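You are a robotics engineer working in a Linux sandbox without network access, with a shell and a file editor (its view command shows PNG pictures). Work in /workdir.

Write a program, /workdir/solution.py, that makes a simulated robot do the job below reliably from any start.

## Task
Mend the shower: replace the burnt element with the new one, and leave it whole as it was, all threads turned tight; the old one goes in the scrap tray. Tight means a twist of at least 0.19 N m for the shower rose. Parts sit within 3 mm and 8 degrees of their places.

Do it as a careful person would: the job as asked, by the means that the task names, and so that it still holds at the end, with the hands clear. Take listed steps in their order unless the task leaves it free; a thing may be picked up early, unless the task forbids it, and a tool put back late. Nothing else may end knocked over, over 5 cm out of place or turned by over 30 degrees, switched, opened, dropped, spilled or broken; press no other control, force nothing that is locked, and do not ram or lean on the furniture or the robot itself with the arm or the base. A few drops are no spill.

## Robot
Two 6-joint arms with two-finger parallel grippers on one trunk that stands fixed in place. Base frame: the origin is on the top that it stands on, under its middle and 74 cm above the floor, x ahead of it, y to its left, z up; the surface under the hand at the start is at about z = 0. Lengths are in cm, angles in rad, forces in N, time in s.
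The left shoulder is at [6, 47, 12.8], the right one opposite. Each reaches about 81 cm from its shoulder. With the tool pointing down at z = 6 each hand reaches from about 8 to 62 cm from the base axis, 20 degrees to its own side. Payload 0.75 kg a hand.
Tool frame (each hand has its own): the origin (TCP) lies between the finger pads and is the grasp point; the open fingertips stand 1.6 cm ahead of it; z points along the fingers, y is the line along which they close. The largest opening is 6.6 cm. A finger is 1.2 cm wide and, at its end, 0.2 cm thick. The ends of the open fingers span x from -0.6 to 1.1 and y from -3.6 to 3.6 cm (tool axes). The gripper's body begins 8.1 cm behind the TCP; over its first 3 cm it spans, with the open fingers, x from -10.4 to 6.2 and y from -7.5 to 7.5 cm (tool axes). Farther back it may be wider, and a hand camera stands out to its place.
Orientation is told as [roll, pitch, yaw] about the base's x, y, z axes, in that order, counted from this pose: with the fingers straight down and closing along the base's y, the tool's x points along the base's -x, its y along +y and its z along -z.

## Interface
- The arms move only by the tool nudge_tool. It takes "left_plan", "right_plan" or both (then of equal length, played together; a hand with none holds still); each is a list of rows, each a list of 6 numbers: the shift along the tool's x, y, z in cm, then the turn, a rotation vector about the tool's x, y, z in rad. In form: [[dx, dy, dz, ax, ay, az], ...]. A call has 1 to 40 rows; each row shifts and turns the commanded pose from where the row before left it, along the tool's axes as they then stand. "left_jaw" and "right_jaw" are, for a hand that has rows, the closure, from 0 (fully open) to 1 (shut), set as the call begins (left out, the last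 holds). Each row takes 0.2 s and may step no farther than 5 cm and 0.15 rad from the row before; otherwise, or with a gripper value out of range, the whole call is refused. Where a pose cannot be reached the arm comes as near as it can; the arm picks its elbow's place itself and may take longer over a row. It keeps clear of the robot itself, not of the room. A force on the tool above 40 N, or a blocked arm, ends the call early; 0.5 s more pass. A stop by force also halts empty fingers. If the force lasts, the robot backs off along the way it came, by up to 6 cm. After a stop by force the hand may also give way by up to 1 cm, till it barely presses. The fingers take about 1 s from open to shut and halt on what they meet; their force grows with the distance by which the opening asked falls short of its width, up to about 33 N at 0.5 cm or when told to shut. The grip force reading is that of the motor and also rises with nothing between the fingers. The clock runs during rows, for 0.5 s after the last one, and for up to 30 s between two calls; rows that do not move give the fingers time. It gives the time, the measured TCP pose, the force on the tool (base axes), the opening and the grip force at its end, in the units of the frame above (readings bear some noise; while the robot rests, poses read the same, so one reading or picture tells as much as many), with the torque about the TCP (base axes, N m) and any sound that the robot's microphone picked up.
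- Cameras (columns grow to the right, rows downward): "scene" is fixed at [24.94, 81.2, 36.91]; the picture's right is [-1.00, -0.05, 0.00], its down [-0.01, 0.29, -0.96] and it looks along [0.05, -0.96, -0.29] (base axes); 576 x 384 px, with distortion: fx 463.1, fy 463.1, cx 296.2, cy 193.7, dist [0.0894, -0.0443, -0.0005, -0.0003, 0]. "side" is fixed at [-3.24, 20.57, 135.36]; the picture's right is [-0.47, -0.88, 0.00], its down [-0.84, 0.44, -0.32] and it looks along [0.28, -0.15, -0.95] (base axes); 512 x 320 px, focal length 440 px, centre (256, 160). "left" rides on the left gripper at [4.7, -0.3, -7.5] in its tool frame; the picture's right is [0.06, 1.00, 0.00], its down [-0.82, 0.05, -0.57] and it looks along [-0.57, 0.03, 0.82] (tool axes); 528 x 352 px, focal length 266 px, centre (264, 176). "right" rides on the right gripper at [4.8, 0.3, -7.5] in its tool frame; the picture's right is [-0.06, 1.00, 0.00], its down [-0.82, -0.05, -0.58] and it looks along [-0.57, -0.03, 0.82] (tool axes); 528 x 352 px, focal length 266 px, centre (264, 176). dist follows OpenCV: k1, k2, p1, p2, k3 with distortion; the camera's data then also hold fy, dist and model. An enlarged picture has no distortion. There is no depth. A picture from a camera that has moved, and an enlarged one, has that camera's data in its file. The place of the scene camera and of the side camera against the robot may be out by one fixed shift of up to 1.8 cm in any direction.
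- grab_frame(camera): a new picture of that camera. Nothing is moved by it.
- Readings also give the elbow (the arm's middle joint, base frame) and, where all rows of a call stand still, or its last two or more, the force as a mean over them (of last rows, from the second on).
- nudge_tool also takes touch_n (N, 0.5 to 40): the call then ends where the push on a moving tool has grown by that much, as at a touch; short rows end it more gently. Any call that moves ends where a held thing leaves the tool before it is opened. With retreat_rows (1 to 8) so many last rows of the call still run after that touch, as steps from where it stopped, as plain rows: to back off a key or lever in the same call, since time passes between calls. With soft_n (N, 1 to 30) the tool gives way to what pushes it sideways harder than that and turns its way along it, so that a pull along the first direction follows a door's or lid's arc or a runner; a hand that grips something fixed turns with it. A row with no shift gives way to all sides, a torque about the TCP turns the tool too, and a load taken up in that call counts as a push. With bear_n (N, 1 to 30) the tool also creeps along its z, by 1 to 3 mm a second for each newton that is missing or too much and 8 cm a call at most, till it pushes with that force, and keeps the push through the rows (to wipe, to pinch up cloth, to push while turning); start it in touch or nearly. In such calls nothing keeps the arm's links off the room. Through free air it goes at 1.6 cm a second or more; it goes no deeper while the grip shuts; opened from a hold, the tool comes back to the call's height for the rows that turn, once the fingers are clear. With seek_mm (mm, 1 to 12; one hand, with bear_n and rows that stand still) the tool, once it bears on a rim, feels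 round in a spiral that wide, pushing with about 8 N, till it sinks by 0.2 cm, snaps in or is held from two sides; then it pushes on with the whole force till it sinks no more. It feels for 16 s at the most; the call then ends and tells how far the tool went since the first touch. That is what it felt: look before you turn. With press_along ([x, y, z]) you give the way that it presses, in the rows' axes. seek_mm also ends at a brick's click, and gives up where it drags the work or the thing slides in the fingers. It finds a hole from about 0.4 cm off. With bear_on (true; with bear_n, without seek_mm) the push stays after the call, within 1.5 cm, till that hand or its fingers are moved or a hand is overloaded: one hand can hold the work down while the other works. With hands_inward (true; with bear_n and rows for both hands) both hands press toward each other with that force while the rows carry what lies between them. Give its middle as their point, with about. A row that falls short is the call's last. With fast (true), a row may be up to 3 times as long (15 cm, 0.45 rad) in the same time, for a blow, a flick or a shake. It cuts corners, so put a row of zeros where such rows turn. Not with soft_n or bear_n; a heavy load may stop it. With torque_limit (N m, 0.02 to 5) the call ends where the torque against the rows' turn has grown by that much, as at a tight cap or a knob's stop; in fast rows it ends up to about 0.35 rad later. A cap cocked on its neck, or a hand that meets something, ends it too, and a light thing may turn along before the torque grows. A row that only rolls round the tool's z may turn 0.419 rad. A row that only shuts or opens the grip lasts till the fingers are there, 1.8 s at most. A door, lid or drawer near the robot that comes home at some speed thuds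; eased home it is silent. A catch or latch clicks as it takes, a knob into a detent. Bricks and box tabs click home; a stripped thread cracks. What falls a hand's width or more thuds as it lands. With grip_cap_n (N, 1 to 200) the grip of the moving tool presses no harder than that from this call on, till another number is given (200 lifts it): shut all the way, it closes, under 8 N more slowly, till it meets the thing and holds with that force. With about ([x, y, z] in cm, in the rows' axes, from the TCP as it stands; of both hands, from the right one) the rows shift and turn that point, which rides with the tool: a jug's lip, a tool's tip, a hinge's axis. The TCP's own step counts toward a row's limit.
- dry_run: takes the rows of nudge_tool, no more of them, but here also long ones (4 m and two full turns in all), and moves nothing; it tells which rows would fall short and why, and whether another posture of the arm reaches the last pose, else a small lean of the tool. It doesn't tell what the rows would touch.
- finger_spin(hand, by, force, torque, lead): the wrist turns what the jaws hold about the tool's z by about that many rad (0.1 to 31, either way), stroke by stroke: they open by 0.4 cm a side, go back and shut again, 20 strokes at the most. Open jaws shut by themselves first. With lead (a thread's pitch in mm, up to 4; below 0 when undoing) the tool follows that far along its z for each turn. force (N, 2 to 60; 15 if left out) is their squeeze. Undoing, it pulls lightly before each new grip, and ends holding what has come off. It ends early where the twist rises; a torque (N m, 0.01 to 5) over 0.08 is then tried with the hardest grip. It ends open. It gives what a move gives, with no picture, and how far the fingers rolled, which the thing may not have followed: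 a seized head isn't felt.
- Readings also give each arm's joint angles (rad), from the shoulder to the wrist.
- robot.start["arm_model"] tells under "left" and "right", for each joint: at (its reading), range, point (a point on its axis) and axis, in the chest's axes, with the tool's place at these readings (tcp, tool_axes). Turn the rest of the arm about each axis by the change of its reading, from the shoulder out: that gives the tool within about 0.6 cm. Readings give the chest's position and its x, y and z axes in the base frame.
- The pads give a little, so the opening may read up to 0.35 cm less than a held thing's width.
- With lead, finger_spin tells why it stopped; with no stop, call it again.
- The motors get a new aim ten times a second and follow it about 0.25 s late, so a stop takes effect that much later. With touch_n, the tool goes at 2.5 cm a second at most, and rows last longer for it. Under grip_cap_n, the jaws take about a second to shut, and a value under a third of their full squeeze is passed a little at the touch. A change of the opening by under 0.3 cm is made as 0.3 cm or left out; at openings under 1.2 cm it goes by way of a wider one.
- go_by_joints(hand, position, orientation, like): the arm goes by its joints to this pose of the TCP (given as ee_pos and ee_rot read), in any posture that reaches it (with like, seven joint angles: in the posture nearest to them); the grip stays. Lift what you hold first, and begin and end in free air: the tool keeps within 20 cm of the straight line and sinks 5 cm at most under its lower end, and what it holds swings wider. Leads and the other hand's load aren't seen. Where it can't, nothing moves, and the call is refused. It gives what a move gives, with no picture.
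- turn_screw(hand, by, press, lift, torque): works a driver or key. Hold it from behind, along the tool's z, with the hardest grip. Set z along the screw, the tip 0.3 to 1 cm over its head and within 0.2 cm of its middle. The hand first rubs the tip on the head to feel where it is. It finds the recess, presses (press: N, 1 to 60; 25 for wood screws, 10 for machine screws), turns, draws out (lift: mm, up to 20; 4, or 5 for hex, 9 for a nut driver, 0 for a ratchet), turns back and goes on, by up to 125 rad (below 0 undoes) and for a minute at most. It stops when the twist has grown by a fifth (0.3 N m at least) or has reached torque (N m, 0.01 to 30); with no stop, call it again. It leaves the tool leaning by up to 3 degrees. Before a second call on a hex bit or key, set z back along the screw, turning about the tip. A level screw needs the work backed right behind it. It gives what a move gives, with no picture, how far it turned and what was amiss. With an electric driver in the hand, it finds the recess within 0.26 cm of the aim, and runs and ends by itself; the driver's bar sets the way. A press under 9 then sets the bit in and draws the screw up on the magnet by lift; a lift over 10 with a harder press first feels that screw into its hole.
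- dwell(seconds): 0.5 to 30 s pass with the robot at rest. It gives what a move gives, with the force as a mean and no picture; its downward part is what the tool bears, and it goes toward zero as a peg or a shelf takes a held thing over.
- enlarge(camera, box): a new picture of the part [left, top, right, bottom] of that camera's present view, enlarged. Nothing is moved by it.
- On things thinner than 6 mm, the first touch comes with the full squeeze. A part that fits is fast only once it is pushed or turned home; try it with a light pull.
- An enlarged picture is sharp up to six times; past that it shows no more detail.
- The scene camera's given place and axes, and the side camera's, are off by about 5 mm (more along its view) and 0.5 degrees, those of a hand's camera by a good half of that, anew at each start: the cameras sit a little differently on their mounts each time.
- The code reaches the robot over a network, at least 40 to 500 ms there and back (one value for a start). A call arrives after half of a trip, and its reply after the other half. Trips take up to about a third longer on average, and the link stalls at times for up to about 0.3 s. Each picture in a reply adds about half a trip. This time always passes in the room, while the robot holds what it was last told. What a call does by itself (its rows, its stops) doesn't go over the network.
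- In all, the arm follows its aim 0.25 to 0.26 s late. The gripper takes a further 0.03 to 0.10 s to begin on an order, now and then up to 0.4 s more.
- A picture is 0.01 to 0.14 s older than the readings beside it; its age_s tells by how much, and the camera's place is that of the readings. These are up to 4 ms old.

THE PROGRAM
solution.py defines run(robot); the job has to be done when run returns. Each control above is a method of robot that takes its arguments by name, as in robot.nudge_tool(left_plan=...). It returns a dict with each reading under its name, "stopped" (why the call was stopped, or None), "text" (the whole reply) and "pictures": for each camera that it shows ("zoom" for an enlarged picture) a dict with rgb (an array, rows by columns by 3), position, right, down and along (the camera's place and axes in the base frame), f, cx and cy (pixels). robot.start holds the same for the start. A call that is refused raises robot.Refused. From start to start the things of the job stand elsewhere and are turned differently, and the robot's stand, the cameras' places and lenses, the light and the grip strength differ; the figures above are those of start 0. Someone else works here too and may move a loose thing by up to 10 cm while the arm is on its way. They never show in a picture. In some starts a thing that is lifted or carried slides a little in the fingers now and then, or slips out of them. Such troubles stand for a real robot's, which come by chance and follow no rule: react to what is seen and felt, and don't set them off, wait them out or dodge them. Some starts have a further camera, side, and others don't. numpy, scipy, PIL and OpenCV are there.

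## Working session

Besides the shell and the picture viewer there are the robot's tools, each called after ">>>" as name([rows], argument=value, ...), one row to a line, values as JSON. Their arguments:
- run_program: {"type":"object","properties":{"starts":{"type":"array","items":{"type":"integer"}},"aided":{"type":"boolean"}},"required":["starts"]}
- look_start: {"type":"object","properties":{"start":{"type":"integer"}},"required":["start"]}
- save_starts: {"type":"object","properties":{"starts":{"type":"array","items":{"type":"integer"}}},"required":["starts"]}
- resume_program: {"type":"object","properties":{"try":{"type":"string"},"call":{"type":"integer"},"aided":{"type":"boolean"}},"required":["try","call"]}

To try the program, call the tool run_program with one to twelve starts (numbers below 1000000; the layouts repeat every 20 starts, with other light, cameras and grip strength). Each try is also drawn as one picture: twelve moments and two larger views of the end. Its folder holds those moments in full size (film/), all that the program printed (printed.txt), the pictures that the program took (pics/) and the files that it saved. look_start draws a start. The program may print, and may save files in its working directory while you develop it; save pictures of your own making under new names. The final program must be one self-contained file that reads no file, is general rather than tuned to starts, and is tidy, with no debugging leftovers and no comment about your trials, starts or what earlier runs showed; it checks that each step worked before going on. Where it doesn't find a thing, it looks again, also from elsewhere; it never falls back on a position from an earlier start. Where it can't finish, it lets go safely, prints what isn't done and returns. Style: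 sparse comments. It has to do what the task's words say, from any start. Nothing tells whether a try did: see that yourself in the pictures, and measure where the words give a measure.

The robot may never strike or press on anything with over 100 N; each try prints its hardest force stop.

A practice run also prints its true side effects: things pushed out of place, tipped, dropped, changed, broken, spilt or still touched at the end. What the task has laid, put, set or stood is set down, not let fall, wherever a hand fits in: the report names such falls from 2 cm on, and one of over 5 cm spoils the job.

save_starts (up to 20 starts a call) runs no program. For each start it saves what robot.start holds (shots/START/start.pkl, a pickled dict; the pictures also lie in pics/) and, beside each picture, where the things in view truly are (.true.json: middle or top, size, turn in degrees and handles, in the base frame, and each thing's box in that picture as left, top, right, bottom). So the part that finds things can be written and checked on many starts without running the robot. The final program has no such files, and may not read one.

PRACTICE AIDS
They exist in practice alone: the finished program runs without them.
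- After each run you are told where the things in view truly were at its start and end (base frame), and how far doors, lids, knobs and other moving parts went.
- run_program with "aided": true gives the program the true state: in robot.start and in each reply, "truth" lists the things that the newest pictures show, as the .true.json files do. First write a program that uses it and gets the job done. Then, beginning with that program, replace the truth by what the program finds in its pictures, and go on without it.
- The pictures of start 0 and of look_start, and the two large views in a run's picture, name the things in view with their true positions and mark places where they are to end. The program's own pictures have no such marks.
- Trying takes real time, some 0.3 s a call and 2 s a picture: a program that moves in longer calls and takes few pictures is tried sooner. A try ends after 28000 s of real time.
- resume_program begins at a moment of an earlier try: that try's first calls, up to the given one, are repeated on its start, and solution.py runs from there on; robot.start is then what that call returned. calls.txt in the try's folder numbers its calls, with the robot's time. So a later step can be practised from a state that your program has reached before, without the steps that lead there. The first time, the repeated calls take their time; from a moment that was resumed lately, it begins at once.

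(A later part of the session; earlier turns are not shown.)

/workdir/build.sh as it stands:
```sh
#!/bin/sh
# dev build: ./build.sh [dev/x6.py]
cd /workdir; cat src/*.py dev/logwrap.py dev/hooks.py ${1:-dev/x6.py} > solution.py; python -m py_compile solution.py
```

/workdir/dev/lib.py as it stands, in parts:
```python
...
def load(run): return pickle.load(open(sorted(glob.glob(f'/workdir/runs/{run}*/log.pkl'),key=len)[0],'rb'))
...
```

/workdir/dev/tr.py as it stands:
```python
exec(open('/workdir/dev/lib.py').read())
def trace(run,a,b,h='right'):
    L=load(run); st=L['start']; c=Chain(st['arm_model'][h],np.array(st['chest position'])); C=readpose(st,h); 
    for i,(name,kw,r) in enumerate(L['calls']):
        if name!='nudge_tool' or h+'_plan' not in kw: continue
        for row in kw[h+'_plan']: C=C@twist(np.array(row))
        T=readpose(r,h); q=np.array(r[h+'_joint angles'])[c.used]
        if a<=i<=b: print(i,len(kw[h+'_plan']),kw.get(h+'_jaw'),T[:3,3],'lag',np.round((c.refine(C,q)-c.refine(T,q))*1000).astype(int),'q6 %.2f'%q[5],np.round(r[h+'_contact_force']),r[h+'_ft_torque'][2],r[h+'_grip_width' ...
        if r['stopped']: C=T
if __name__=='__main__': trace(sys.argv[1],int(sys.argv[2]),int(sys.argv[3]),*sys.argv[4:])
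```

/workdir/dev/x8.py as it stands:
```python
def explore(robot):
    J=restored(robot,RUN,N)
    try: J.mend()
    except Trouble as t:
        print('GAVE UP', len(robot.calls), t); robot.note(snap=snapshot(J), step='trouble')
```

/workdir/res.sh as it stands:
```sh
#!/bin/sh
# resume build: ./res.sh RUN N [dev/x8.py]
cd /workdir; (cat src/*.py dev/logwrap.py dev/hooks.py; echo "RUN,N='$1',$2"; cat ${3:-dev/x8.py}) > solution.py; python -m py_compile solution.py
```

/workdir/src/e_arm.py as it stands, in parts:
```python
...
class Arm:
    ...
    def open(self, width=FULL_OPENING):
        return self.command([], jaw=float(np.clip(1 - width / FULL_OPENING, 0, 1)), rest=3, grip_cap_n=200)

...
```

```bash
cd /workdir && awk '$1>=118 && $1<=236' runs/049_start339/trace.txt | cut -c1-150 | grep -v "^[0-9]* <" | head -90; echo; awk '$1>=440 && $1<=545' runs/049_start324/trace.txt | cut -c1-170
```

```text
120 > check_grip right
121 check_grip cup sup 0.90 n 102 at [36.89 -5.34 14.76] off [0.005 0.008 0.04  0.    0.001 0.   ]
121 > park right
121 > set_down right 
125 TROUBLE lost the cup
125 > free_hands
125 > let_go right 
131 > regain cup
131 > find cup
131 > inspect cup  
133 spot cup sup 0.34 n 145 at [30.52 -2.65  1.8 ] off 
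133 spot cup sup 0.45 n 133 at [ 36.82 -10.81   1.09] off 
133 spot cup sup 0.33 n 127 at [33.85 -4.95  3.53] off 
133 spot cup sup 0.51 n 108 at [38.19 -6.21  6.48] off 
135 spot cup sup 0.33 n 144 at [32.15 -9.56  1.58] off 
135 spot cup sup 0.52 n 130 at [31.98 -6.75  2.45] off 
135 spot cup sup 0.36 n 144 at [ 31.86 -11.13   3.63] off 
135 spot cup sup 0.45 n 110 at [35.51 -4.22  7.17] off 
135 > sweep 
152 > sweep 
169 > inspect cup  
171 spot cup sup 0.39 n 144 at [41.76 -8.78  0.52] off 
171 spot cup sup 0.66 n 107 at [ 46.53 -13.05   3.42] off 
171 spot cup sup 0.36 n 143 at [ 41.91 -10.02   2.06] off 
171 spot cup sup 0.44 n 109 at [ 40.46 -11.38   5.44] off 
173 spot cup sup 0.50 n 145 at [43.06 -9.41  1.11] off 
173 spot cup sup 0.48 n 124 at [ 45.5  -13.14   3.49] off 
173 spot cup sup 0.49 n 144 at [ 41.1  -11.14   3.46] off 
173 spot cup sup 0.50 n 139 at [43.87 -6.06  6.44] off 
173 > inspect cup  
175 spot cup sup 0.58 n 144 at [38.39 -3.89  0.41] off 
175 spot cup sup 0.45 n 130 at [40.62 -3.23  5.78] off 
175 spot cup sup 0.41 n 132 at [40.47 -3.21  4.73] off 
175 spot cup sup 0.45 n 104 at [38.9  -5.47  5.02] off 
177 spot cup sup 0.57 n 145 at [39.18 -4.98  0.05] off 
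177 spot cup sup 0.56 n 109 at [41.47 -5.51  4.84] off 
177 spot cup sup 0.38 n 145 at [39.08 -6.4   2.48] off 
177 spot cup sup 0.52 n 109 at [41.08 -5.74  5.35] off 
177 > inspect cup  
179 spot cup sup 0.31 n 144 at [30.4  -0.7   1.95] off 
179 spot cup sup 0.50 n 109 at [28.88 -1.7   3.71] off 
181 spot cup sup 0.30 n 146 at [28.87  3.27  1.45] off 
181 spot cup sup 0.53 n 145 at [34.21 -1.4   3.8 ] off 
181 > inspect cup  
183 spot cup sup 0.29 n 126 at [27.76 -8.12  2.49] off 
183 spot cup sup 0.35 n 117 at [28.5  -8.92  5.18] off 
185 spot cup sup 0.29 n 146 at [24.9  -5.9   2.91] off 
185 spot cup sup 0.49 n 131 at [29.09 -7.64  5.17] off 
185 > inspect cup  
187 spot cup sup 0.28 n 145 at [ 30.24 -13.73   1.16] off 
187 spot cup sup 0.41 n 139 at [ 35.05 -13.58   5.24] off 
189 spot cup sup 0.25 n 119 at [ 30.53 -13.18   3.35] off 
189 spot cup sup 0.52 n 110 at [ 28.   -12.7    4.96] off 
189 > inspect cup  
191 spot cup sup 0.40 n 143 at [ 37.42 -26.26   0.87] off 
191 spot cup sup 0.31 n 129 at [ 39.9  -29.8    2.73] off 
193 spot cup sup 0.33 n 144 at [ 35.66 -23.6   -1.38] off 
193 spot cup sup 0.44 n 124 at [ 35.41 -21.48   4.09] off 
193 > inspect cup  
195 spot cup sup 0.32 n 142 at [ 32.34 -11.54   0.07] off 
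195 spot cup sup 0.44 n 130 at [ 36.48 -11.06   4.12] off 
195 spot cup sup 0.26 n 142 at [ 31.91 -10.83   2.8 ] off 
195 spot cup sup 0.46 n 130 at [ 36.3  -11.54   5.33] off 
197 spot cup sup 0.38 n 138 at [ 36.3  -10.98   2.05] off 
197 spot cup sup 0.47 n 131 at [31.49 -6.83  4.07] off 
197 spot cup sup 0.34 n 144 at [ 31.44 -10.64   3.74] off 
197 spot cup sup 0.48 n 122 at [30.83 -6.95  7.05] off 
197 > inspect cup  
199 spot cup sup 0.39 n 144 at [ 41.5  -10.56   0.83] off 
199 spot cup sup 0.60 n 122 at [ 46.47 -13.21   3.71] off 
199 spot cup sup 0.45 n 144 at [42.12 -9.98  1.89] off 
199 spot cup sup 0.47 n 118 at [40.87 -9.4   4.43] off 
201 spot cup sup 0.54 n 145 at [43.45 -9.65  1.27] off 
201 spot cup sup 0.63 n 125 at [ 45.17 -13.06   3.43] off 
201 spot cup sup 0.51 n 144 at [42.78 -9.99  2.  ] off 
201 spot cup sup 0.57 n 118 at [ 42.96 -11.99   5.81] off 
201 > inspect cup  
203 spot cup sup 0.27 n 143 at [42.52 -9.07 -0.36] off 
203 spot cup sup 0.53 n 119 at [ 47.19 -13.25   3.53] off 
203 spot cup sup 0.33 n 143 at [ 46.69 -11.27   2.54] off 
203 spot cup sup 0.57 n 119 at [ 47.16 -13.26   3.59] off 
205 spot cup sup 0.34 n 143 at [ 45.18 -10.8    0.66] off 
205 spot cup sup 0.69 n 124 at [ 47.09 -12.93   3.11] off 
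205 spot cup sup 0.39 n 144 at [ 46.81 -10.79   0.46] off 
205 spot cup sup 0.74 n 124 at [ 46.88 -12.93   3.42] off 
205 > inspect cup  
207 spot cup sup 0.38 n 145 at [32.45  0.14  0.93] off 
207 spot cup sup 0.48 n 129 at [36.71 -1.43  4.09] off 
207 spot cup sup 0.33 n 143 at [32.27 -1.27  2.72] off 
207 spot cup sup 0.50 n 119 at [33.84 -7.62  6.13] off 

442 > measure right 
442 > check_grip right
443 check_grip cup sup 0.92 n 101 at [ 36.53 -15.11   8.94] off [ 0.001  0.002  0.002  0.001 -0.     0.   ]
443 < check_grip 1.0 [ 1.341 -0.002  4.138 -1.474 -2.427  0.251]
444 see_shower  sup 0.86 n 72 at [ 36.42 -15.09   0.  ] off [-0.025 -0.019  0.005 -0.001  0.001  0.001]
444 < measure [ 0.09  -0.03   1.346 -0.001 -0.005  0.002] 
446 > measure right 
446 > check_grip right
447 check_grip cup sup 0.80 n 101 at [ 36.41 -15.04   8.16] off [-0.071 -0.099  0.048  0.003 -0.005 -0.   ]
447 < check_grip 1.0 [ 1.438 -0.019  4.052 -1.477 -2.431  0.244]
448 see_shower  sup 0.90 n 63 at [ 36.41 -15.07  -0.01] off [-0.037 -0.001 -0.008 -0.001  0.     0.001]
448 < measure [-0.014  0.005  0.567  0.007 -0.008 -0.003] 
450 > force right  
453 !! right  snap [ 2.8  6.8 13.7] 4.03
453 < force 1.0 
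454 > measure right 
454 > check_grip right
455 check_grip cup sup 0.97 n 101 at [ 36.5  -15.02   7.55] off [ 0.112  0.137 -0.026  0.008 -0.006 -0.   ]
455 < check_grip 1.0 [ 1.28  -0.006  4.134 -1.481 -2.438  0.24 ]
456 see_shower  sup 0.87 n 60 at [ 36.47 -15.05  -0.03] off [ 0.018  0.015 -0.028 -0.001  0.001  0.001]
456 < measure [ 0.032  0.036 -0.034  0.007 -0.003  0.002] 
456 > let_go right 
462 > put_rose_back
462 > stand_up rose
462 > take right rose 
464 spot rose sup 0.47 n 117 at [ 37.18 -36.93  -0.58] off [ 0.562 -0.585 -0.382  0.011  0.013 -0.008]
464 TROUBLE lost the rose
464 > free_hands
464 > regain rose
464 > find rose
464 > inspect rose  
466 spot rose sup 0.92 n 145 at [ 36.96 -37.06  -0.22] off 
466 spot rose sup 0.30 n 88 at [ 34.87 -38.4    4.12] off 
467 < inspect 1.0 
467 > put_rose_back
467 > stand_up rose
467 > take right rose 
469 spot rose sup 0.89 n 116 at [ 37.   -37.04  -0.24] off [ 0.033  0.014 -0.022 -0.    -0.    -0.019]
487 > check_grip right
488 check_grip rose sup 0.82 n 95 at [ 36.97 -37.07   2.9 ] off [-0.003  0.009  0.031  0.001 -0.001  0.   ]
488 < check_grip 1.0 [-0.072 -0.007  6.879 -0.527  3.096  0.002]
488 > start_thread right
489 !! right stopped in row 5 (right hand): the held thing left the tool; the commanded pose is now the measured one  [5.  2.1 3.9] 0.0
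489 TROUBLE lost the rose
489 > free_hands
489 > let_go right 
495 > regain rose
495 > find rose
495 > inspect rose  
497 spot rose sup 0.29 n 89 at [ 35.76 -36.98  -0.42] off 
497 spot rose sup 0.35 n 71 at [ 42.22 -28.48   6.33] off 
499 spot rose sup 0.95 n 131 at [ 35.02 -37.53  -0.13] off 
499 spot rose sup 0.30 n 56 at [ 33.08 -35.23   4.86] off 
500 < inspect 1.0 
500 > put_rose_back
500 > stand_up rose
500 > take right rose 
502 spot rose sup 0.87 n 117 at [ 35.04 -37.44  -0.25] off [ 0.015  0.087 -0.125 -0.001 -0.    -0.007]
515 > check_grip right
516 check_grip rose sup 0.78 n 95 at [ 35.11 -37.48   2.97] off [-0.022 -0.011 -0.081 -0.    -0.003  0.   ]
516 check_grip rose sup 0.36 n 97 at [ 37.08 -36.88   3.42] off 
516 < check_grip 1.0 [-0.092 -0.013  6.972 -0.5    3.096  0.003]
516 > start_thread right
517 !! right stopped in row 5 (right hand): the held thing left the tool; the commanded pose is now the measured one  [-0.4 -1.6 -1.1] 0.0
517 TROUBLE lost the rose
517 > free_hands
517 > let_go right 
523 > regain rose
523 > find rose
523 > inspect rose  
525 spot rose sup 0.28 n 115 at [ 34.77 -36.74  -0.72] off 
525 spot rose sup 0.39 n 67 at [ 41.4  -29.2    6.81] off 
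527 spot rose sup 0.91 n 136 at [ 33.85 -37.55   0.02] off 
527 spot rose sup 0.47 n 59 at [ 31.47 -35.8    4.45] off 
528 < inspect 1.0 
528 > put_rose_back
528 > stand_up rose
528 > take right rose 
530 spot rose sup 0.89 n 117 at [ 33.9  -37.5   -0.19] off [ 0.049  0.052 -0.205  0.001  0.     0.016]
541 > check_grip right
542 check_grip rose sup 0.92 n 92 at [ 34.15 -37.41   2.96] off [ 0.051 -0.    -0.006 -0.003 -0.002 -0.   ]
542 < check_grip 1.0 [-0.119 -0.017  6.688 -0.601  3.078  0.003]
542 > start_thread right
543 > check_grip right
544 check_grip rose sup 0.92 n 93 at [ 36.44 -15.21  16.18] off [ 0.003 -0.005 -0.     0.    -0.     0.   ]
544 < check_grip 1.0 [-0.117 -0.022  6.688 -0.601  3.077  0.004]
```

View /workdir/runs/049_start339/film.png

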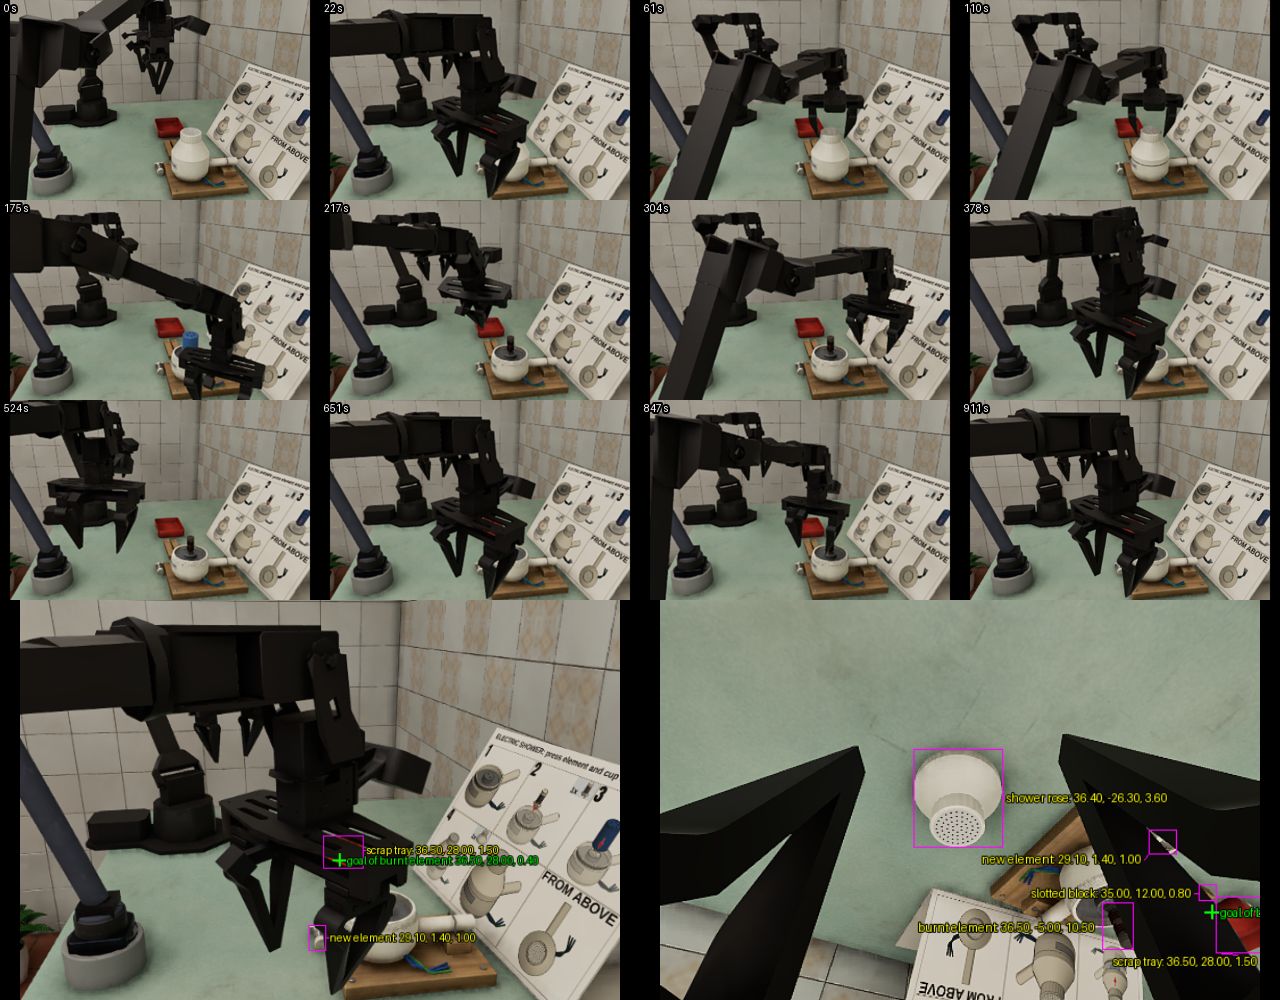

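```bash
cd /workdir && cat > /tmp/p5.py <<'E'
exec(open('/workdir/dev/lib.py').read())
L=load('049_start339'); last=None
for i,(name,kw,r) in enumerate(L['calls']):
    for t in (r.get('truth') or []):
        if 'cup' in t.get('name','') and i>115:
            s=str({k:v for k,v in t.items() if k not in('box','name')})[:200]
            if s!=last: print(i,name,kw.get('camera'),s); last=s
E
python /tmp/p5.py; grep -H "left the tool" runs/0[34]*/trace.txt | cut -c1-60; for r in 320 333 336; do grep -B6 -A1 "TROUBLE lost the rose" runs/049_start$r/trace.txt | cut -c1-150; done
```

```text
116 nudge_tool None {'centre': [36.5, -5.0, 15.3], 'size': [4.2, 4.2, 6.4], 'yaw': -90.0, 'tilt': 0, 'foot_top_z': [12.1, 18.5]}
117 nudge_tool None {'centre': [36.6, -5.0, 16.2], 'size': [4.2, 4.2, 6.4], 'yaw': -90.0, 'tilt': 0, 'foot_top_z': [13.0, 19.4]}
118 nudge_tool None {'centre': [36.6, -5.0, 17.2], 'size': [4.2, 4.2, 6.4], 'yaw': -90.0, 'tilt': 0, 'foot_top_z': [14.0, 20.4]}
119 nudge_tool None {'centre': [36.5, -5.1, 17.9], 'size': [4.2, 4.2, 6.4], 'yaw': -90.0, 'tilt': 0, 'foot_top_z': [14.7, 21.1]}
121 nudge_tool None {'centre': [29.2, -11.3, 15.5], 'size': [4.2, 4.2, 6.4], 'yaw': -91.0, 'tilt': 6, 'foot_top_z': [12.1, 19.0]}
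122 nudge_tool None {'centre': [-1.8, 8.0, 2.1], 'size': [4.2, 4.2, 6.4], 'yaw': -111.0, 'tilt': 90, 'foot_top_z': [-0.8, 5.0]}
runs/036_start313/trace.txt:403 !! right stopped in row 5 (r
runs/041_start509/trace.txt:277 !! right stopped in row 5 (r
runs/041_start512/trace.txt:90 !! right stopped in row 1 (ri
runs/041_start512/trace.txt:114 !! right stopped in row 13 (
runs/042_start533/trace.txt:281 !! right stopped in row 4 (r
runs/049_start324/trace.txt:489 !! right stopped in row 5 (r
runs/049_start324/trace.txt:517 !! right stopped in row 5 (r
360 < measure [ 0.026  0.032 -0.017  0.014 -0.006 -0.001] 
360 > let_go right 
366 > put_rose_back
366 > stand_up rose
366 > take right rose 
368 spot rose sup 0.07 n 136 at [ 37.52 -29.86   0.76] off [ 0.846  0.627  0.787 -0.    -0.005  0.   ]
368 TROUBLE lost the rose
368 > free_hands
433 < measure [ 0.014  0.018  0.023  0.026 -0.03   0.004] 
433 > let_go right 
439 > put_rose_back
439 > stand_up rose
439 > take right rose 
441 spot rose sup 0.14 n 118 at [ 37.27 -34.6    0.06] off [ 0.612  1.747  0.25  -0.001 -0.008  0.   ]
441 TROUBLE lost the rose
441 > free_hands
385 < measure [ 0.031  0.035 -0.011  0.015 -0.016 -0.006] 
385 > let_go right 
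391 > put_rose_back
391 > stand_up rose
391 > take right rose 
393 spot rose sup 0.03 n 116 at [ 36.64 -36.32  -0.14] off [-0.058 -0.001 -0.083  0.001 -0.001  0.   ]
393 TROUBLE lost the rose
393 > free_hands
```

```bash
cd /workdir; ./res.sh 049_start334 223
```

```text
(no output)
```

>>> resume_program(try="049_start334", call=223, aided=true)

```text
start 334: the program ran to its end; ended at 870 s after 292 calls; force stops 0; side effects: none; picture: runs/050_start334/film.png
truly, at the start (base frame, cm): new element middle [12.2, -5.7, 1.0], turned 169.0 degrees; shower rose middle [26.5, -5.0, 11.1], turned -90.0 degrees; shower scrap top [26.5, 28.0, 0.4], turned -90.0 degrees; slotted block middle [25.0, 12.0, 0.8], turned -90.0 degrees; scrap tray middle [26.5, 28.0, 1.5], turned -90.0 degrees; shower leaflet middle [55.5, -1.6, 13.3], turned -90.0 degrees
truly, at the end (base frame, cm): new element middle [26.5, -5.0, 10.5], turned -91.0 degrees; shower rose middle [26.5, -5.0, 11.1], turned 55.0 degrees; burnt element middle [26.5, 27.5, 1.6], turned 143.0 degrees; shower scrap top [26.5, 28.0, 0.4], turned -90.0 degrees; scrap tray middle [26.5, 28.0, 1.5], turned -90.0 degrees; slotted block middle [25.0, 12.0, 0.8], turned -90.0 degrees
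trouble: lost the cup 365
real 341 s
```

```bash
cd /workdir && cp -r src keep/src_050 && sed -n '/def tipping/,/def pull(self/p' src/h_job.py; ./build.sh
```

```text
    def tipping(self, thing, pose, gap, margin):
        """The arm and the two grasps between which it can roll an element that lies in this pose, or None."""
        for arm, sense, flip in itertools.product((self.right, self.left), (1, -1), (0, 1)):
            grasps = [grasp_lying(thing, sense * lean, 0, flip, endwise=True) for lean in (-0.35, 0.5)]
            if all(self.can_take(arm, thing, grasp(pose), gap, margin, FULL_OPENING) for grasp in grasps):
                return arm, *grasps
        return None

    def needs_tipping(self, thing):
        return thing is self.new and thing.on_edge

    def relay(self, thing, taker, lean):
        """Lays a lying thing where it can be tipped flat, or where the taker can pick it with this lean or at all."""
        arm, grasp, opening = self.plain_grasp(thing)
        middle, grip = apply(thing.pose, thing.middle), inv(grasp(thing.pose)) @ thing.pose
        flat = thing.laid(thing.pose[:3, :3])
        places = self.free_places(middle, thing.size.max() / 2 + 1.5, 9)
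        demands = (lean, 2, 0.35, 0.95), (lean, 1.3, 0.22, 0.7), (0, 2, 0.2, 0)
        turns = sorted(np.arange(-5, 7) * np.pi / 6, key=abs)
        for (wanted, gap, margin, elbow), place, turn in itertools.product(demands, places, turns):
            pose = frame(place, rot(Z * turn)) @ flat
            if not self.can_take(arm, thing, pose @ inv(grip), 1.3, 0.1) or arm.joints_for(pose @ inv(grip))[2] < elbow:
                continue
            if (self.tipping(thing, pose, gap, margin) if wanted and self.needs_tipping(thing)
                    else self.can_take(taker, thing, grasp_lying(thing, wanted)(pose), gap, margin)):
                break
        else:
            raise Trouble(f'no place to lay the {thing.name}')
        self.take(arm, thing, grasp, opening)
        arm.slide(shifted(arm.pose, 3.5 * Z))
        self.set_down(arm, pose)
        self.confirm(thing, arm)

    def confirm(self, thing, arm):
        """Looks how a thing has come to rest where it was let go."""
        if not self.inspect(thing, thing.last_seen, 2, [arm]):
            raise Lost(thing)

    def tip_flat(self, thing, arm, first, last):
        """Takes an element by its ends and rolls it off the edge of its foot."""
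        rolled = shifted(last(thing.pose), 0.3 * Z)
        self.take(arm, thing, first)
        arm.slide(shifted(arm.pose, 0.8 * Z))
        arm.slide(shifted(rolled, 0.5 * Z), 2)
        arm.slide(rolled)
        self.let_go(arm)
        self.confirm(thing, arm)

    def pick_lying(self, arm, thing, lean):
        """Picks a lying thing with the fingers leaning toward its foot, after laying it to suit if need be."""
        grasp = grasp_lying(thing, lean)
        for gap, margin in ((0.8, 0.12), (0.8, 0.12), (0.5, 0.08), (0.3, 0.05), (0.3, 0.05)):
            if self.needs_tipping(thing):
                way = self.tipping(thing, thing.pose, gap, margin)
                if way:
                    self.tip_flat(thing, *way)
                    continue
            elif self.can_take(arm, thing, grasp(thing.pose), gap, margin):
                self.take(arm, thing, grasp, thing.width + 1.5)
                return self.lift(arm, 4)
            self.relay(thing, arm, lean)
        raise Trouble(f'the {thing.name} cannot be picked up')

    def pick_standing(self, arm, thing, azimuth, lean):
        """Picks a standing thing with this lean, after moving it to a roomier spot if need be."""
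        for leans in ((lean, 0, -0.3, 0.5), (lean,)):
            ways = [(grasp_upright(thing.hold, azimuth + swing, tilt), tilt) for tilt in leans for swing in SWINGS]
            grasp, tilt = next((way for gap in (0.7, 0) for way in ways
                                if self.can_take(arm, thing, way[0](thing.pose), gap, 0.1, FULL_OPENING)), ways[0])
            self.take(arm, thing, grasp)
            self.lift(arm, 3)
            if tilt == lean:
                return
            self.park(arm)

    def pull(self, arm, steps):
```

>>> run_program(starts=[700,701,702,703,705,708,710,711,714,715,717,718], aided=true)

```text
start 700: the program ran to its end; ended at 658 s after 416 calls; force stops 0; side effects: none; picture: runs/051_start700/film.png
truly, at the start (base frame, cm): new element middle [22.0, -1.0, 1.0], turned 143.0 degrees; shower rose middle [36.5, -10.0, 11.1], turned -90.0 degrees; shower scrap top [36.5, 23.0, 0.4], turned -90.0 degrees; slotted block middle [35.0, 7.0, 0.8], turned -90.0 degrees; scrap tray middle [36.5, 23.0, 1.5], turned -90.0 degrees; shower leaflet middle [62.1, -23.1, 13.3], turned -100.0 degrees
truly, at the end (base frame, cm): new element middle [36.5, -10.0, 10.5], turned 89.0 degrees; shower rose middle [36.5, -10.0, 11.1], turned 89.0 degrees; burnt element middle [36.7, 23.6, 1.4], turned -130.0 degrees; shower scrap top [36.5, 23.0, 0.4], turned -90.0 degrees; scrap tray middle [36.5, 23.0, 1.5], turned -90.0 degrees; slotted block middle [35.0, 7.0, 0.8], turned -90.0 degrees; shower leaflet middle [62.1, -23.1, 13.3], turned -100.0 degrees
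real 479 s

start 701: the program ran to its end; ended at 607 s after 394 calls; force stops 0; side effects: none; picture: runs/051_start701/film.png
truly, at the start (base frame, cm): new element middle [33.7, 2.2, 1.0], turned -113.0 degrees; shower rose middle [26.5, -10.0, 11.1], turned -90.0 degrees; shower scrap top [26.5, 23.0, 0.4], turned -90.0 degrees; slotted block middle [25.0, 7.0, 0.8], turned -90.0 degrees; shower leaflet middle [53.6, -1.3, 13.3], turned -81.0 degrees; scrap tray middle [26.5, 23.0, 1.5], turned -90.0 degrees
truly, at the end (base frame, cm): new element middle [26.5, -10.0, 10.5], turned 89.0 degrees; heating cup middle [26.5, -10.0, 10.7], turned -90.0 degrees; shower rose middle [26.5, -10.0, 11.1], turned 85.0 degrees; burnt element middle [26.6, 22.6, 1.6], turned 134.0 degrees; shower scrap top [26.5, 23.0, 0.4], turned -90.0 degrees; scrap tray middle [26.5, 23.0, 1.5], turned -90.0 degrees; slotted block middle [25.0, 7.0, 0.8], turned -90.0 degrees
real 461 s

start 702: the program ran to its end; ended at 687 s after 418 calls; force stops 0; side effects: none; picture: runs/051_start702/film.png
truly, at the start (base frame, cm): new element middle [21.1, -10.2, 1.0], turned 51.0 degrees; shower rose middle [36.5, -15.0, 11.1], turned -90.0 degrees; shower scrap top [36.5, 18.0, 0.4], turned -90.0 degrees; slotted block middle [35.0, 2.0, 0.8], turned -90.0 degrees; scrap tray middle [36.5, 18.0, 1.5], turned -90.0 degrees; shower leaflet middle [65.7, -21.7, 13.3], turned -88.0 degrees
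truly, at the end (base frame, cm): new element middle [36.5, -15.0, 10.5], turned 89.0 degrees; shower rose middle [36.5, -15.0, 11.1], turned 86.0 degrees; burnt element middle [37.2, 18.4, 1.4], turned -139.0 degrees; shower scrap top [36.5, 18.0, 0.4], turned -90.0 degrees; scrap tray middle [36.5, 18.0, 1.5], turned -90.0 degrees; slotted block middle [35.0, 2.0, 0.8], turned -90.0 degrees
real 516 s

start 703: the program ran to its end; ended at 784 s after 447 calls; force stops 0; side effects: none; picture: runs/051_start703/film.png
truly, at the start (base frame, cm): new element middle [19.6, 2.2, 1.0], turned -38.0 degrees; shower rose middle [36.5, -5.0, 11.1], turned -90.0 degrees; shower scrap top [36.5, 28.0, 0.4], turned -90.0 degrees; slotted block middle [35.0, 12.0, 0.8], turned -90.0 degrees; scrap tray middle [36.5, 28.0, 1.5], turned -90.0 degrees; shower leaflet middle [64.4, 1.3, 13.3], turned -99.0 degrees
truly, at the end (base frame, cm): new element middle [36.5, -5.0, 10.5], turned 91.0 degrees; heating cup middle [36.5, -5.0, 10.7], turned -93.0 degrees; shower rose middle [36.5, -5.0, 11.1], turned 85.0 degrees; burnt element middle [36.7, 28.5, 1.4], turned -126.0 degrees; shower scrap top [36.5, 28.0, 0.4], turned -90.0 degrees; scrap tray middle [36.5, 28.0, 1.5], turned -90.0 degrees; slotted block middle [35.0, 12.0, 0.8], turned -90.0 degrees
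trouble: lost the new element 196
real 553 s

start 705: the program ran to its end; ended at 711 s after 450 calls; force stops 0; side effects: none; picture: runs/051_start705/film.png
truly, at the start (base frame, cm): new element middle [37.8, 3.8, 1.0], turned 161.0 degrees; shower rose middle [26.5, -15.0, 11.1], turned -90.0 degrees; shower scrap top [26.5, 18.0, 0.4], turned -90.0 degrees; shower leaflet middle [55.6, -11.2, 13.3], turned -86.0 degrees; slotted block middle [25.0, 2.0, 0.8], turned -90.0 degrees; scrap tray middle [26.5, 18.0, 1.5], turned -90.0 degrees
truly, at the end (base frame, cm): new element middle [26.5, -15.0, 10.5], turned 90.0 degrees; shower rose middle [26.5, -15.0, 11.1], turned 104.0 degrees; burnt element middle [26.3, 17.6, 1.6], turned 126.0 degrees; shower scrap top [26.5, 18.0, 0.4], turned -90.0 degrees; scrap tray middle [26.5, 18.0, 1.5], turned -90.0 degrees; slotted block middle [25.0, 2.0, 0.8], turned -90.0 degrees; shower leaflet middle [55.6, -11.2, 13.3], turned -86.0 degrees
trouble: lost the rose 351
real 535 s

start 708: the program ran to its end; ended at 668 s after 435 calls; force stops 0; side effects: none; picture: runs/051_start708/film.png
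truly, at the start (base frame, cm): new element middle [45.8, 1.1, 1.0], turned 77.0 degrees; shower rose middle [36.5, -15.0, 11.1], turned -90.0 degrees; shower scrap top [36.5, 18.0, 0.4], turned -90.0 degrees; slotted block middle [35.0, 2.0, 0.8], turned -90.0 degrees; scrap tray middle [36.5, 18.0, 1.5], turned -90.0 degrees; shower leaflet middle [63.3, -21.2, 13.3], turned -95.0 degrees
truly, at the end (base frame, cm): new element middle [36.5, -15.0, 10.5], turned 90.0 degrees; heating cup middle [36.5, -15.0, 10.7], turned -90.0 degrees; shower rose middle [36.5, -15.0, 11.1], turned 93.0 degrees; burnt element middle [36.5, 17.8, 1.6], turned 141.0 degrees; shower scrap top [36.5, 18.0, 0.4], turned -90.0 degrees; scrap tray middle [36.5, 18.0, 1.5], turned -90.0 degrees; slotted block middle [35.0, 2.0, 0.8], turned -90.0 degrees; shower leaflet middle [63.3, -21.2, 13.3], turned -95.0 degrees
real 494 s

start 710: the program ran to its end; ended at 743 s after 425 calls; force stops 0; side effects: none; picture: runs/051_start710/film.png
truly, at the start (base frame, cm): new element middle [16.1, -8.9, 1.0], turned 127.0 degrees; shower rose middle [31.5, -10.0, 11.1], turned -90.0 degrees; shower scrap top [31.5, 23.0, 0.4], turned -90.0 degrees; shower leaflet middle [56.6, -14.6, 13.3], turned -98.0 degrees; scrap tray middle [31.5, 23.0, 1.5], turned -90.0 degrees; slotted block middle [30.0, 7.0, 0.8], turned -90.0 degrees
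truly, at the end (base frame, cm): new element middle [31.5, -10.0, 10.5], turned 90.0 degrees; shower rose middle [31.5, -10.0, 11.1], turned 88.0 degrees; burnt element middle [31.6, 22.6, 1.6], turned 138.0 degrees; shower scrap top [31.5, 23.0, 0.4], turned -90.0 degrees; scrap tray middle [31.5, 23.0, 1.5], turned -90.0 degrees; slotted block middle [30.0, 7.0, 0.8], turned -90.0 degrees; shower leaflet middle [56.6, -14.6, 13.3], turned -98.0 degrees
real 544 s

start 711: the program ran to its end; ended at 735 s after 441 calls; force stops 0; side effects: none; picture: runs/051_start711/film.png
truly, at the start (base frame, cm): new element middle [17.3, -9.3, 1.0], turned 96.0 degrees; shower rose middle [36.5, -15.0, 11.1], turned -90.0 degrees; shower scrap top [36.5, 18.0, 0.4], turned -90.0 degrees; slotted block middle [35.0, 2.0, 0.8], turned -90.0 degrees; shower leaflet middle [64.2, -16.0, 13.3], turned -93.0 degrees; scrap tray middle [36.5, 18.0, 1.5], turned -90.0 degrees
truly, at the end (base frame, cm): new element middle [36.5, -15.0, 10.5], turned 90.0 degrees; shower rose middle [36.5, -15.0, 11.1], turned 90.0 degrees; burnt element middle [37.2, 18.5, 1.4], turned -134.0 degrees; shower scrap top [36.5, 18.0, 0.4], turned -90.0 degrees; scrap tray middle [36.5, 18.0, 1.5], turned -90.0 degrees; slotted block middle [35.0, 2.0, 0.8], turned -90.0 degrees
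real 527 s

start 714: the program ran to its end; ended at 858 s after 424 calls; force stops 0; side effects: none; picture: runs/051_start714/film.png
truly, at the start (base frame, cm): new element middle [12.2, -5.7, 1.0], turned 169.0 degrees; shower rose middle [26.5, -5.0, 11.1], turned -90.0 degrees; shower scrap top [26.5, 28.0, 0.4], turned -90.0 degrees; slotted block middle [25.0, 12.0, 0.8], turned -90.0 degrees; scrap tray middle [26.5, 28.0, 1.5], turned -90.0 degrees; shower leaflet middle [55.5, -1.6, 13.3], turned -90.0 degrees
truly, at the end (base frame, cm): new element middle [26.5, -5.0, 10.5], turned 90.0 degrees; shower rose middle [26.5, -5.0, 11.1], turned 40.0 degrees; burnt element middle [26.7, 27.6, 1.6], turned 140.0 degrees; shower scrap top [26.5, 28.0, 0.4], turned -90.0 degrees; scrap tray middle [26.5, 28.0, 1.5], turned -90.0 degrees; slotted block middle [25.0, 12.0, 0.8], turned -90.0 degrees
real 615 s

start 715: the program ran to its end; ended at 675 s after 425 calls; force stops 0; side effects: none; picture: runs/051_start715/film.png
truly, at the start (base frame, cm): new element middle [48.3, 6.3, 1.0], turned -73.0 degrees; shower rose middle [36.5, -15.0, 11.1], turned -90.0 degrees; shower scrap top [36.5, 18.0, 0.4], turned -90.0 degrees; slotted block middle [35.0, 2.0, 0.8], turned -90.0 degrees; scrap tray middle [36.5, 18.0, 1.5], turned -90.0 degrees; shower leaflet middle [64.8, -13.6, 13.3], turned -85.0 degrees
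truly, at the end (base frame, cm): new element middle [36.5, -15.0, 10.5], turned 90.0 degrees; shower rose middle [36.5, -15.0, 11.1], turned 92.0 degrees; burnt element middle [36.3, 17.7, 1.6], turned 141.0 degrees; shower scrap top [36.5, 18.0, 0.4], turned -90.0 degrees; scrap tray middle [36.5, 18.0, 1.5], turned -90.0 degrees; slotted block middle [35.0, 2.0, 0.8], turned -90.0 degrees
real 500 s

start 717: the program ran to its end; ended at 665 s after 438 calls; force stops 0; side effects: none; picture: runs/051_start717/film.png
truly, at the start (base frame, cm): new element middle [25.1, -4.9, 1.0], turned -112.0 degrees; shower rose middle [36.5, -10.0, 11.1], turned -90.0 degrees; shower scrap top [36.5, 23.0, 0.4], turned -90.0 degrees; slotted block middle [35.0, 7.0, 0.8], turned -90.0 degrees; scrap tray middle [36.5, 23.0, 1.5], turned -90.0 degrees; shower leaflet middle [62.2, -21.1, 13.3], turned -98.0 degrees
truly, at the end (base frame, cm): new element middle [36.5, -10.0, 10.5], turned 89.0 degrees; shower rose middle [36.5, -10.0, 11.1], turned 88.0 degrees; burnt element middle [36.7, 23.7, 1.4], turned -135.0 degrees; shower scrap top [36.5, 23.0, 0.4], turned -90.0 degrees; scrap tray middle [36.5, 23.0, 1.5], turned -90.0 degrees; slotted block middle [35.0, 7.0, 0.8], turned -90.0 degrees; shower leaflet middle [62.2, -21.1, 13.3], turned -98.0 degrees
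trouble: lost the rose 337
real 497 s

start 718: the program ran to its end; ended at 1002 s after 548 calls; force stops 0; side effects: none; picture: runs/051_start718/film.png
truly, at the start (base frame, cm): new element middle [23.5, -14.0, 1.0], turned 56.0 degrees; shower rose middle [36.5, -15.0, 11.1], turned -90.0 degrees; shower scrap top [36.5, 18.0, 0.4], turned -90.0 degrees; slotted block middle [35.0, 2.0, 0.8], turned -90.0 degrees; shower leaflet middle [65.5, -25.4, 13.3], turned -88.0 degrees; scrap tray middle [36.5, 18.0, 1.5], turned -90.0 degrees
truly, at the end (base frame, cm): new element middle [36.5, -15.0, 10.5], turned 88.0 degrees; shower rose middle [36.5, -15.0, 11.1], turned -113.0 degrees; burnt element middle [36.8, 18.6, 1.4], turned -135.0 degrees; shower scrap top [36.5, 18.0, 0.4], turned -90.0 degrees; scrap tray middle [36.5, 18.0, 1.5], turned -90.0 degrees; slotted block middle [35.0, 2.0, 0.8], turned -90.0 degrees; shower leaflet middle [65.5, -25.4, 13.3], turned -88.0 degrees
trouble: the rose is not tight on its seat 412
trouble: lost the rose 424
real 703 s
```

```bash
cd /workdir; awk '$1>=355' runs/051_start718/trace.txt | cut -c1-190; python dev/tr.py 051_start718 385 430 | cut -c1-190
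```

```text
358 !! right  snap [15.  15.  22.4] 4.08
358 < force 1.0 
359 > measure right 
359 > check_grip right
360 check_grip cup sup 0.88 n 101 at [ 36.43 -14.7    7.63] off [ 0.143  0.143  0.02   0.033 -0.033 -0.   ]
360 < check_grip 1.0 [ 1.512  0.006  4.306  1.103 -2.598 -0.188]
361 see_shower  sup 0.79 n 66 at [ 36.41 -14.74   0.  ] off [-0.007  0.029  0.003 -0.001  0.002  0.002]
361 < measure [ 0.005  0.036  0.028  0.037 -0.025 -0.01 ] 
361 > let_go right 
367 > put_rose_back
367 > stand_up rose
367 > take right rose 
369 spot rose sup 0.85 n 115 at [ 36.92 -34.36  -0.04] off [ 0.105 -0.066 -0.007 -0.004  0.    -0.   ]
384 > check_grip right
385 check_grip rose sup 0.18 n 94 at [ 37.03 -34.23   2.91] off [ 0.094  0.07  -0.149  0.003 -0.015 -0.   ]
385 check_grip rose sup 0.31 n 91 at [ 35.81 -34.75   2.82] off 
385 < check_grip 1.0 [-0.004 -0.023  7.659 -2.897 -1.211 -0.008]
385 > start_thread right
386 > check_grip right
387 check_grip rose sup 0.81 n 99 at [ 36.72 -15.24  15.65] off [-0.001 -0.004  0.004 -0.     0.    -0.   ]
387 < check_grip 1.0 [-0.001 -0.026  7.655 -2.897 -1.211 -0.008]
393 > check_grip right
394 check_grip rose sup 0.79 n 99 at [ 36.47 -14.74  10.81] off [-0.001 -0.007  0.002 -0.001 -0.    -0.   ]
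394 check_grip rose sup 0.43 n 99 at [ 36.82 -14.44  10.82] off 
394 < check_grip 1.0 [ 0.004 -0.03   7.652 -2.896 -1.211 -0.007]
395 see_shower  sup 0.65 n 26 at [ 36.45 -14.75  -0.01] off [ 0.034  0.026 -0.012 -0.     0.     0.001]
398 > check_grip right
399 check_grip rose sup 0.87 n 99 at [ 36.48 -14.74   8.61] off [-0.    -0.007 -0.008 -0.    -0.002  0.   ]
399 < check_grip 1.0 [ 0.002 -0.023  7.66  -2.896 -1.211 -0.005]
406 !! right stopped in row 4 (right hand): the torque grew by the amount asked; the commanded pose is now the measured one  [-3.7 -4.5 -5.7] 5.32
406 > let_go right
412 TROUBLE the rose is not tight on its seat
412 > free_hands
412 > take_rose_off
414 see_shower  sup 0.71 n 161 at [ 36.43 -14.76   0.55] off [ 0.01   0.011  0.547 -0.002  0.001 -0.007]
419 see_shower  sup 0.81 n 141 at [ 36.42 -14.78   0.32] off [ 0.004 -0.003  0.317  0.003 -0.002  0.007]
419 > grip_rose right 
424 !! right stopped in row 14 (right hand): the held thing left the tool; the commanded pose is now the measured one  [-1.4 -2.7 -2.4] 0.0
424 TROUBLE lost the rose
424 > free_hands
424 > let_go right 
430 > regain rose
430 > find rose
430 > inspect rose  
432 spot rose sup 0.79 n 145 at [ 36.45 -14.71   7.64] off 
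432 spot rose sup 0.32 n 79 at [ 34.62 -16.89  13.3 ] off 
432 spot rose sup 0.36 n 96 at [ 36.15 -16.43  12.39] off 
432 spot rose sup 0.44 n 66 at [ 36.66 -16.72  15.36] off 
433 < inspect 1.0 
433 > take_rose_off
435 see_shower  sup 0.71 n 161 at [ 36.35 -14.75   0.09] off [-0.073  0.023  0.093 -0.001  0.005 -0.006]
440 see_shower  sup 0.81 n 144 at [ 36.45 -14.8    0.12] off [ 0.026 -0.027  0.121  0.001 -0.002  0.007]
440 > grip_rose right 
447 > pull right 
449 < pull 1.0 
452 > check_grip right
453 check_grip rose sup 0.45 n 91 at [ 36.51 -14.79  10.75] off [-0.093 -0.153 -0.126 -0.027  0.019 -0.   ]
453 check_grip rose sup 0.33 n 92 at [ 35.46 -15.73  11.25] off 
453 < check_grip 1.0 [-0.312 -0.042  7.306 -2.565 -1.792  0.018]
459 > park right
459 > set_down right 
460 > check_grip right
461 check_grip rose sup 0.89 n 97 at [ 37.05 -34.02   2.95] off [ 0.011  0.016  0.001  0.002 -0.002 -0.   ]
461 < check_grip 1.0 [-0.332 -0.04   7.306 -2.566 -1.793  0.014]
465 > let_go right 
471 > put_rose_back
471 > stand_up rose
471 > take right rose 
473 spot rose sup 0.86 n 117 at [ 36.75 -34.44  -0.13] off [ 0.09  -0.023 -0.035  0.004 -0.006 -0.003]
486 > check_grip right
487 check_grip rose sup 0.85 n 93 at [ 36.81 -34.38   3.05] off [ 0.046  0.038  0.039  0.005 -0.003  0.   ]
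487 < check_grip 1.0 [0.002 0.007 6.824 2.896 1.211 0.004]
487 > start_thread right
488 > check_grip right
489 check_grip rose sup 0.87 n 92 at [ 36.47 -15.07  16.43] off [-0.001 -0.005 -0.002 -0.001  0.001 -0.   ]
489 < check_grip 1.0 [0.007 0.004 6.825 2.897 1.211 0.002]
495 > check_grip right
496 check_grip rose sup 0.87 n 92 at [ 36.42 -14.88  10.69] off [-0.003 -0.006  0.002 -0.     0.001  0.   ]
496 < check_grip 1.0 [0.013 0.002 6.824 2.897 1.211 0.001]
497 see_shower  sup 0.74 n 23 at [ 36.24 -14.77  -0.14] off [-0.18   0.006 -0.136  0.001  0.002 -0.001]
500 > check_grip right
501 check_grip rose sup 0.79 n 92 at [ 36.61 -14.61   8.84] off [ 0.006 -0.009  0.003 -0.001 -0.    -0.   ]
501 check_grip rose sup 0.32 n 94 at [ 36.11 -14.86   8.82] off 
501 < check_grip 1.0 [0.016 0.013 6.821 2.896 1.211 0.   ]
511 > grip_rose right 
520 > grip_rose right 
528 > grip_rose right 
534 !! right stopped in row 30 (right hand): the torque grew by the amount asked; the commanded pose is now the measured on  [-1.7 -3.3  0. ] 5.32
539 > let_go right
545 > rose_sits right
547 see_shower  sup 0.78 n 208 at [ 36.36 -14.87   0.08] off [-0.059 -0.099  0.084  0.    -0.001  0.003]
547 rose_sits  sup 0.73 n 152 at [ 36.42 -14.82   7.6 ] off [ 0.004 -0.025  0.099  0.008 -0.013  0.   ]
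385 12 None [ 37.12 -14.99  23.15] lag [ 2 11 -5 -4  0 -2] q6 -0.02 [-7. -9. -3.] 0.03 5.32  
387 3 None [ 37.2  -14.88  22.24] lag [ 2  4 14 -2 -6  4] q6 -0.02 [2. 2. 6.] 0.0 5.32  
388 3 None [ 37.13 -14.79  21.15] lag [  1 -26  14  -1  -7   0] q6 -0.01 [13. 15.  6.] 0.0 5.32  
389 3 None [ 37.1  -14.73  20.2 ] lag [ -1 -31   8   0  -2  -4] q6 -0.02 [15. 17.  6.] -0.05 5.32  
390 3 None [ 37.12 -14.72  19.53] lag [ -1 -32  10   4  -4  -5] q6 -0.02 [14. 16.  6.] -0.04 5.32  
391 3 None [ 36.92 -14.55  18.83] lag [ -1 -31  12  -2  -6  -3] q6 -0.02 [14. 16.  4.] 0.0 5.32  
392 4 None [ 37.02 -14.53  18.29] lag [ 1  4 15 -8 -7 -3] q6 -0.02 [2. 1. 6.] -0.04 5.32  
395 22 None [ 37.04 -14.59  17.94] lag [-1  2  6 -2  1 -8] q6 -2.70 [2. 2. 3.] -0.06 5.32  
396 3 None [ 36.89 -14.63  16.96] lag [ 4  2  7 -7 -1  5] q6 -2.70 [4. 3. 6.] 0.02 5.32  
397 3 None [ 36.82 -14.6   16.14] lag [ 0  1  5 -3  0  1] q6 -2.69 [6. 4. 5.] 0.01 5.32  
399 3 None [ 36.64 -14.67  16.16] lag [ -4 -32  -4  -2   1  -2] q6 -2.69 [ -2.   0. -10.] 0.03 5.32  
400 3 None [ 36.95 -14.5   16.56] lag [ -4 -31  -3  -5   1  -5] q6 -2.69 [ 4.  6. -5.] -0.04 5.32  
401 3 None [ 36.93 -14.57  16.38] lag [ -4 -25   3  -4   1  -2] q6 -2.69 [12. 14.  4.] -0.03 5.32  
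402 3 None [ 36.86 -14.58  16.31] lag [-3  5 -3 -5  0 -1] q6 -2.69 [-12. -12.  -6.] -0.02 5.32  
403 3 None [ 36.87 -14.56  16.04] lag [-2 12 11 -5 -8 -2] q6 -2.68 [-3. -4.  7.] -0.04 5.32  
404 4 None [ 36.89 -14.55  16.02] lag [-2 19 18  9 -6 -1] q6 -2.68 [ 3.  4. 17.] -0.12 5.32  
405 34 None [ 36.86 -14.63  15.62] lag [  -1   13   13    8   -5 2669] q6 -2.67 [-4. -4. -6.] 0.0 5.32  stopped in row 4 (right hand): the torque grew by the amount asked; the commanded pose
406 3 0.0 [ 36.91 -14.6   15.64] lag [0 0 0 1 3 3] q6 -2.67 [4. 3. 1.] 0.02 6.6  
407 4 None [ 37.   -14.47  17.45] lag [ -1 -20  -6   3   5   4] q6 -2.68 [  1.   0. -10.] -0.01 6.6  
408 3 None [ 36.97 -14.5   18.42] lag [-2  7 -6  4  5  6] q6 -2.68 [-8. -9. -7.] 0.06 6.6  
409 3 None [ 37.   -14.51  19.47] lag [-2 11 -6  5  6  6] q6 -2.67 [-10. -12.  -8.] 0.05 6.6  
410 3 None [ 36.91 -14.5   20.63] lag [-2 16 -4  2  3  3] q6 -2.68 [-12. -14. -10.] 0.01 6.6  
411 3 0.0 [ 36.93 -14.49  20.65] lag [-2 15 -2  2  2  4] q6 -2.68 [-10. -12.  -7.] 0.0 6.6  
412 20 None [ 37.13 -14.48  18.75] lag [-4 19  8  1 -3 12] q6 -0.04 [3. 5. 6.] 0.01 6.6  
414 3 None [ 37.12 -14.51  17.85] lag [-3 23  2  5  3 10] q6 -0.03 [3. 2. 6.] 0.0 6.6  
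415 3 None [ 37.07 -14.43  16.99] lag [-3 24  7  3 -3  4] q6 -0.03 [2. 4. 7.] -0.04 6.6  
416 3 None [ 37.1  -14.4   15.93] lag [-4 21 11 -2 -5  4] q6 -0.03 [2. 3. 7.] -0.06 6.6  
417 3 None [ 37.07 -14.43  14.88] lag [-3 24  6 -3  1 12] q6 -0.03 [2. 3. 7.] -0.01 6.6  
419 22 None [ 37.09 -14.58  14.57] lag [-4 18  4  4 -2  7] q6 2.71 [-6. -6. -1.] 0.03 6.6  
420 3 None [ 36.95 -14.46  14.74] lag [ -5 -17   1   2  -5   5] q6 2.70 [-2. -1. -9.] -0.01 6.6  
421 3 None [ 36.99 -14.5   14.99] lag [ -5 -21  12  -4  -9   8] q6 2.70 [13. 16.  2.] -0.09 6.6  
422 6 1.0 [ 36.9  -14.45  15.02] lag [ -7 -18  10  -5  -7   8] q6 2.70 [12. 16.  3.] 0.07 5.36  
423 40 None [ 33.85 -12.54  15.06] lag [ -61   -8   -3  -63  -18 2587] q6 1.00 [-1. -3. -2.] -0.01 0.0  stopped in row 14 (right hand): the held thing left the tool; the commanded pose is no
424 3 1.0 [ 33.85 -12.55  15.06] lag [ 0  0  0  0  0 -2] q6 1.00 [-1. -2. -3.] 0.01 0.0  
425 4 None [ 33.91 -12.5   16.52] lag [ -4 -23 -13   1   7  -7] q6 1.00 [-1.  1. -9.] -0.01 0.0  
426 3 None [ 34.05 -12.58  17.46] lag [ -4 -23  -9   3   6  -4] q6 1.00 [-2. -2. -9.] 0.01 0.0  
427 3 None [ 34.02 -12.66  18.55] lag [ -4 -21 -13   2   7   0] q6 1.00 [ -1.  -0. -10.] 0.04 0.0  
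428 3 None [ 34.19 -12.79  19.51] lag [ -1 -20 -17  -2  11   2] q6 1.00 [ -1.   2. -10.] -0.02 0.0  
429 3 0.0 [ 34.26 -12.83  19.98] lag [ -1 -19  -3   2  -2  -5] q6 1.01 [-1. -1. -7.] 0.0 6.6  
430 9 None [ 35.89 -16.2   27.16] lag [ -1  14 -11  -5   6  -9] q6 -0.04 [-12. -12. -10.] 0.0 6.6  
```

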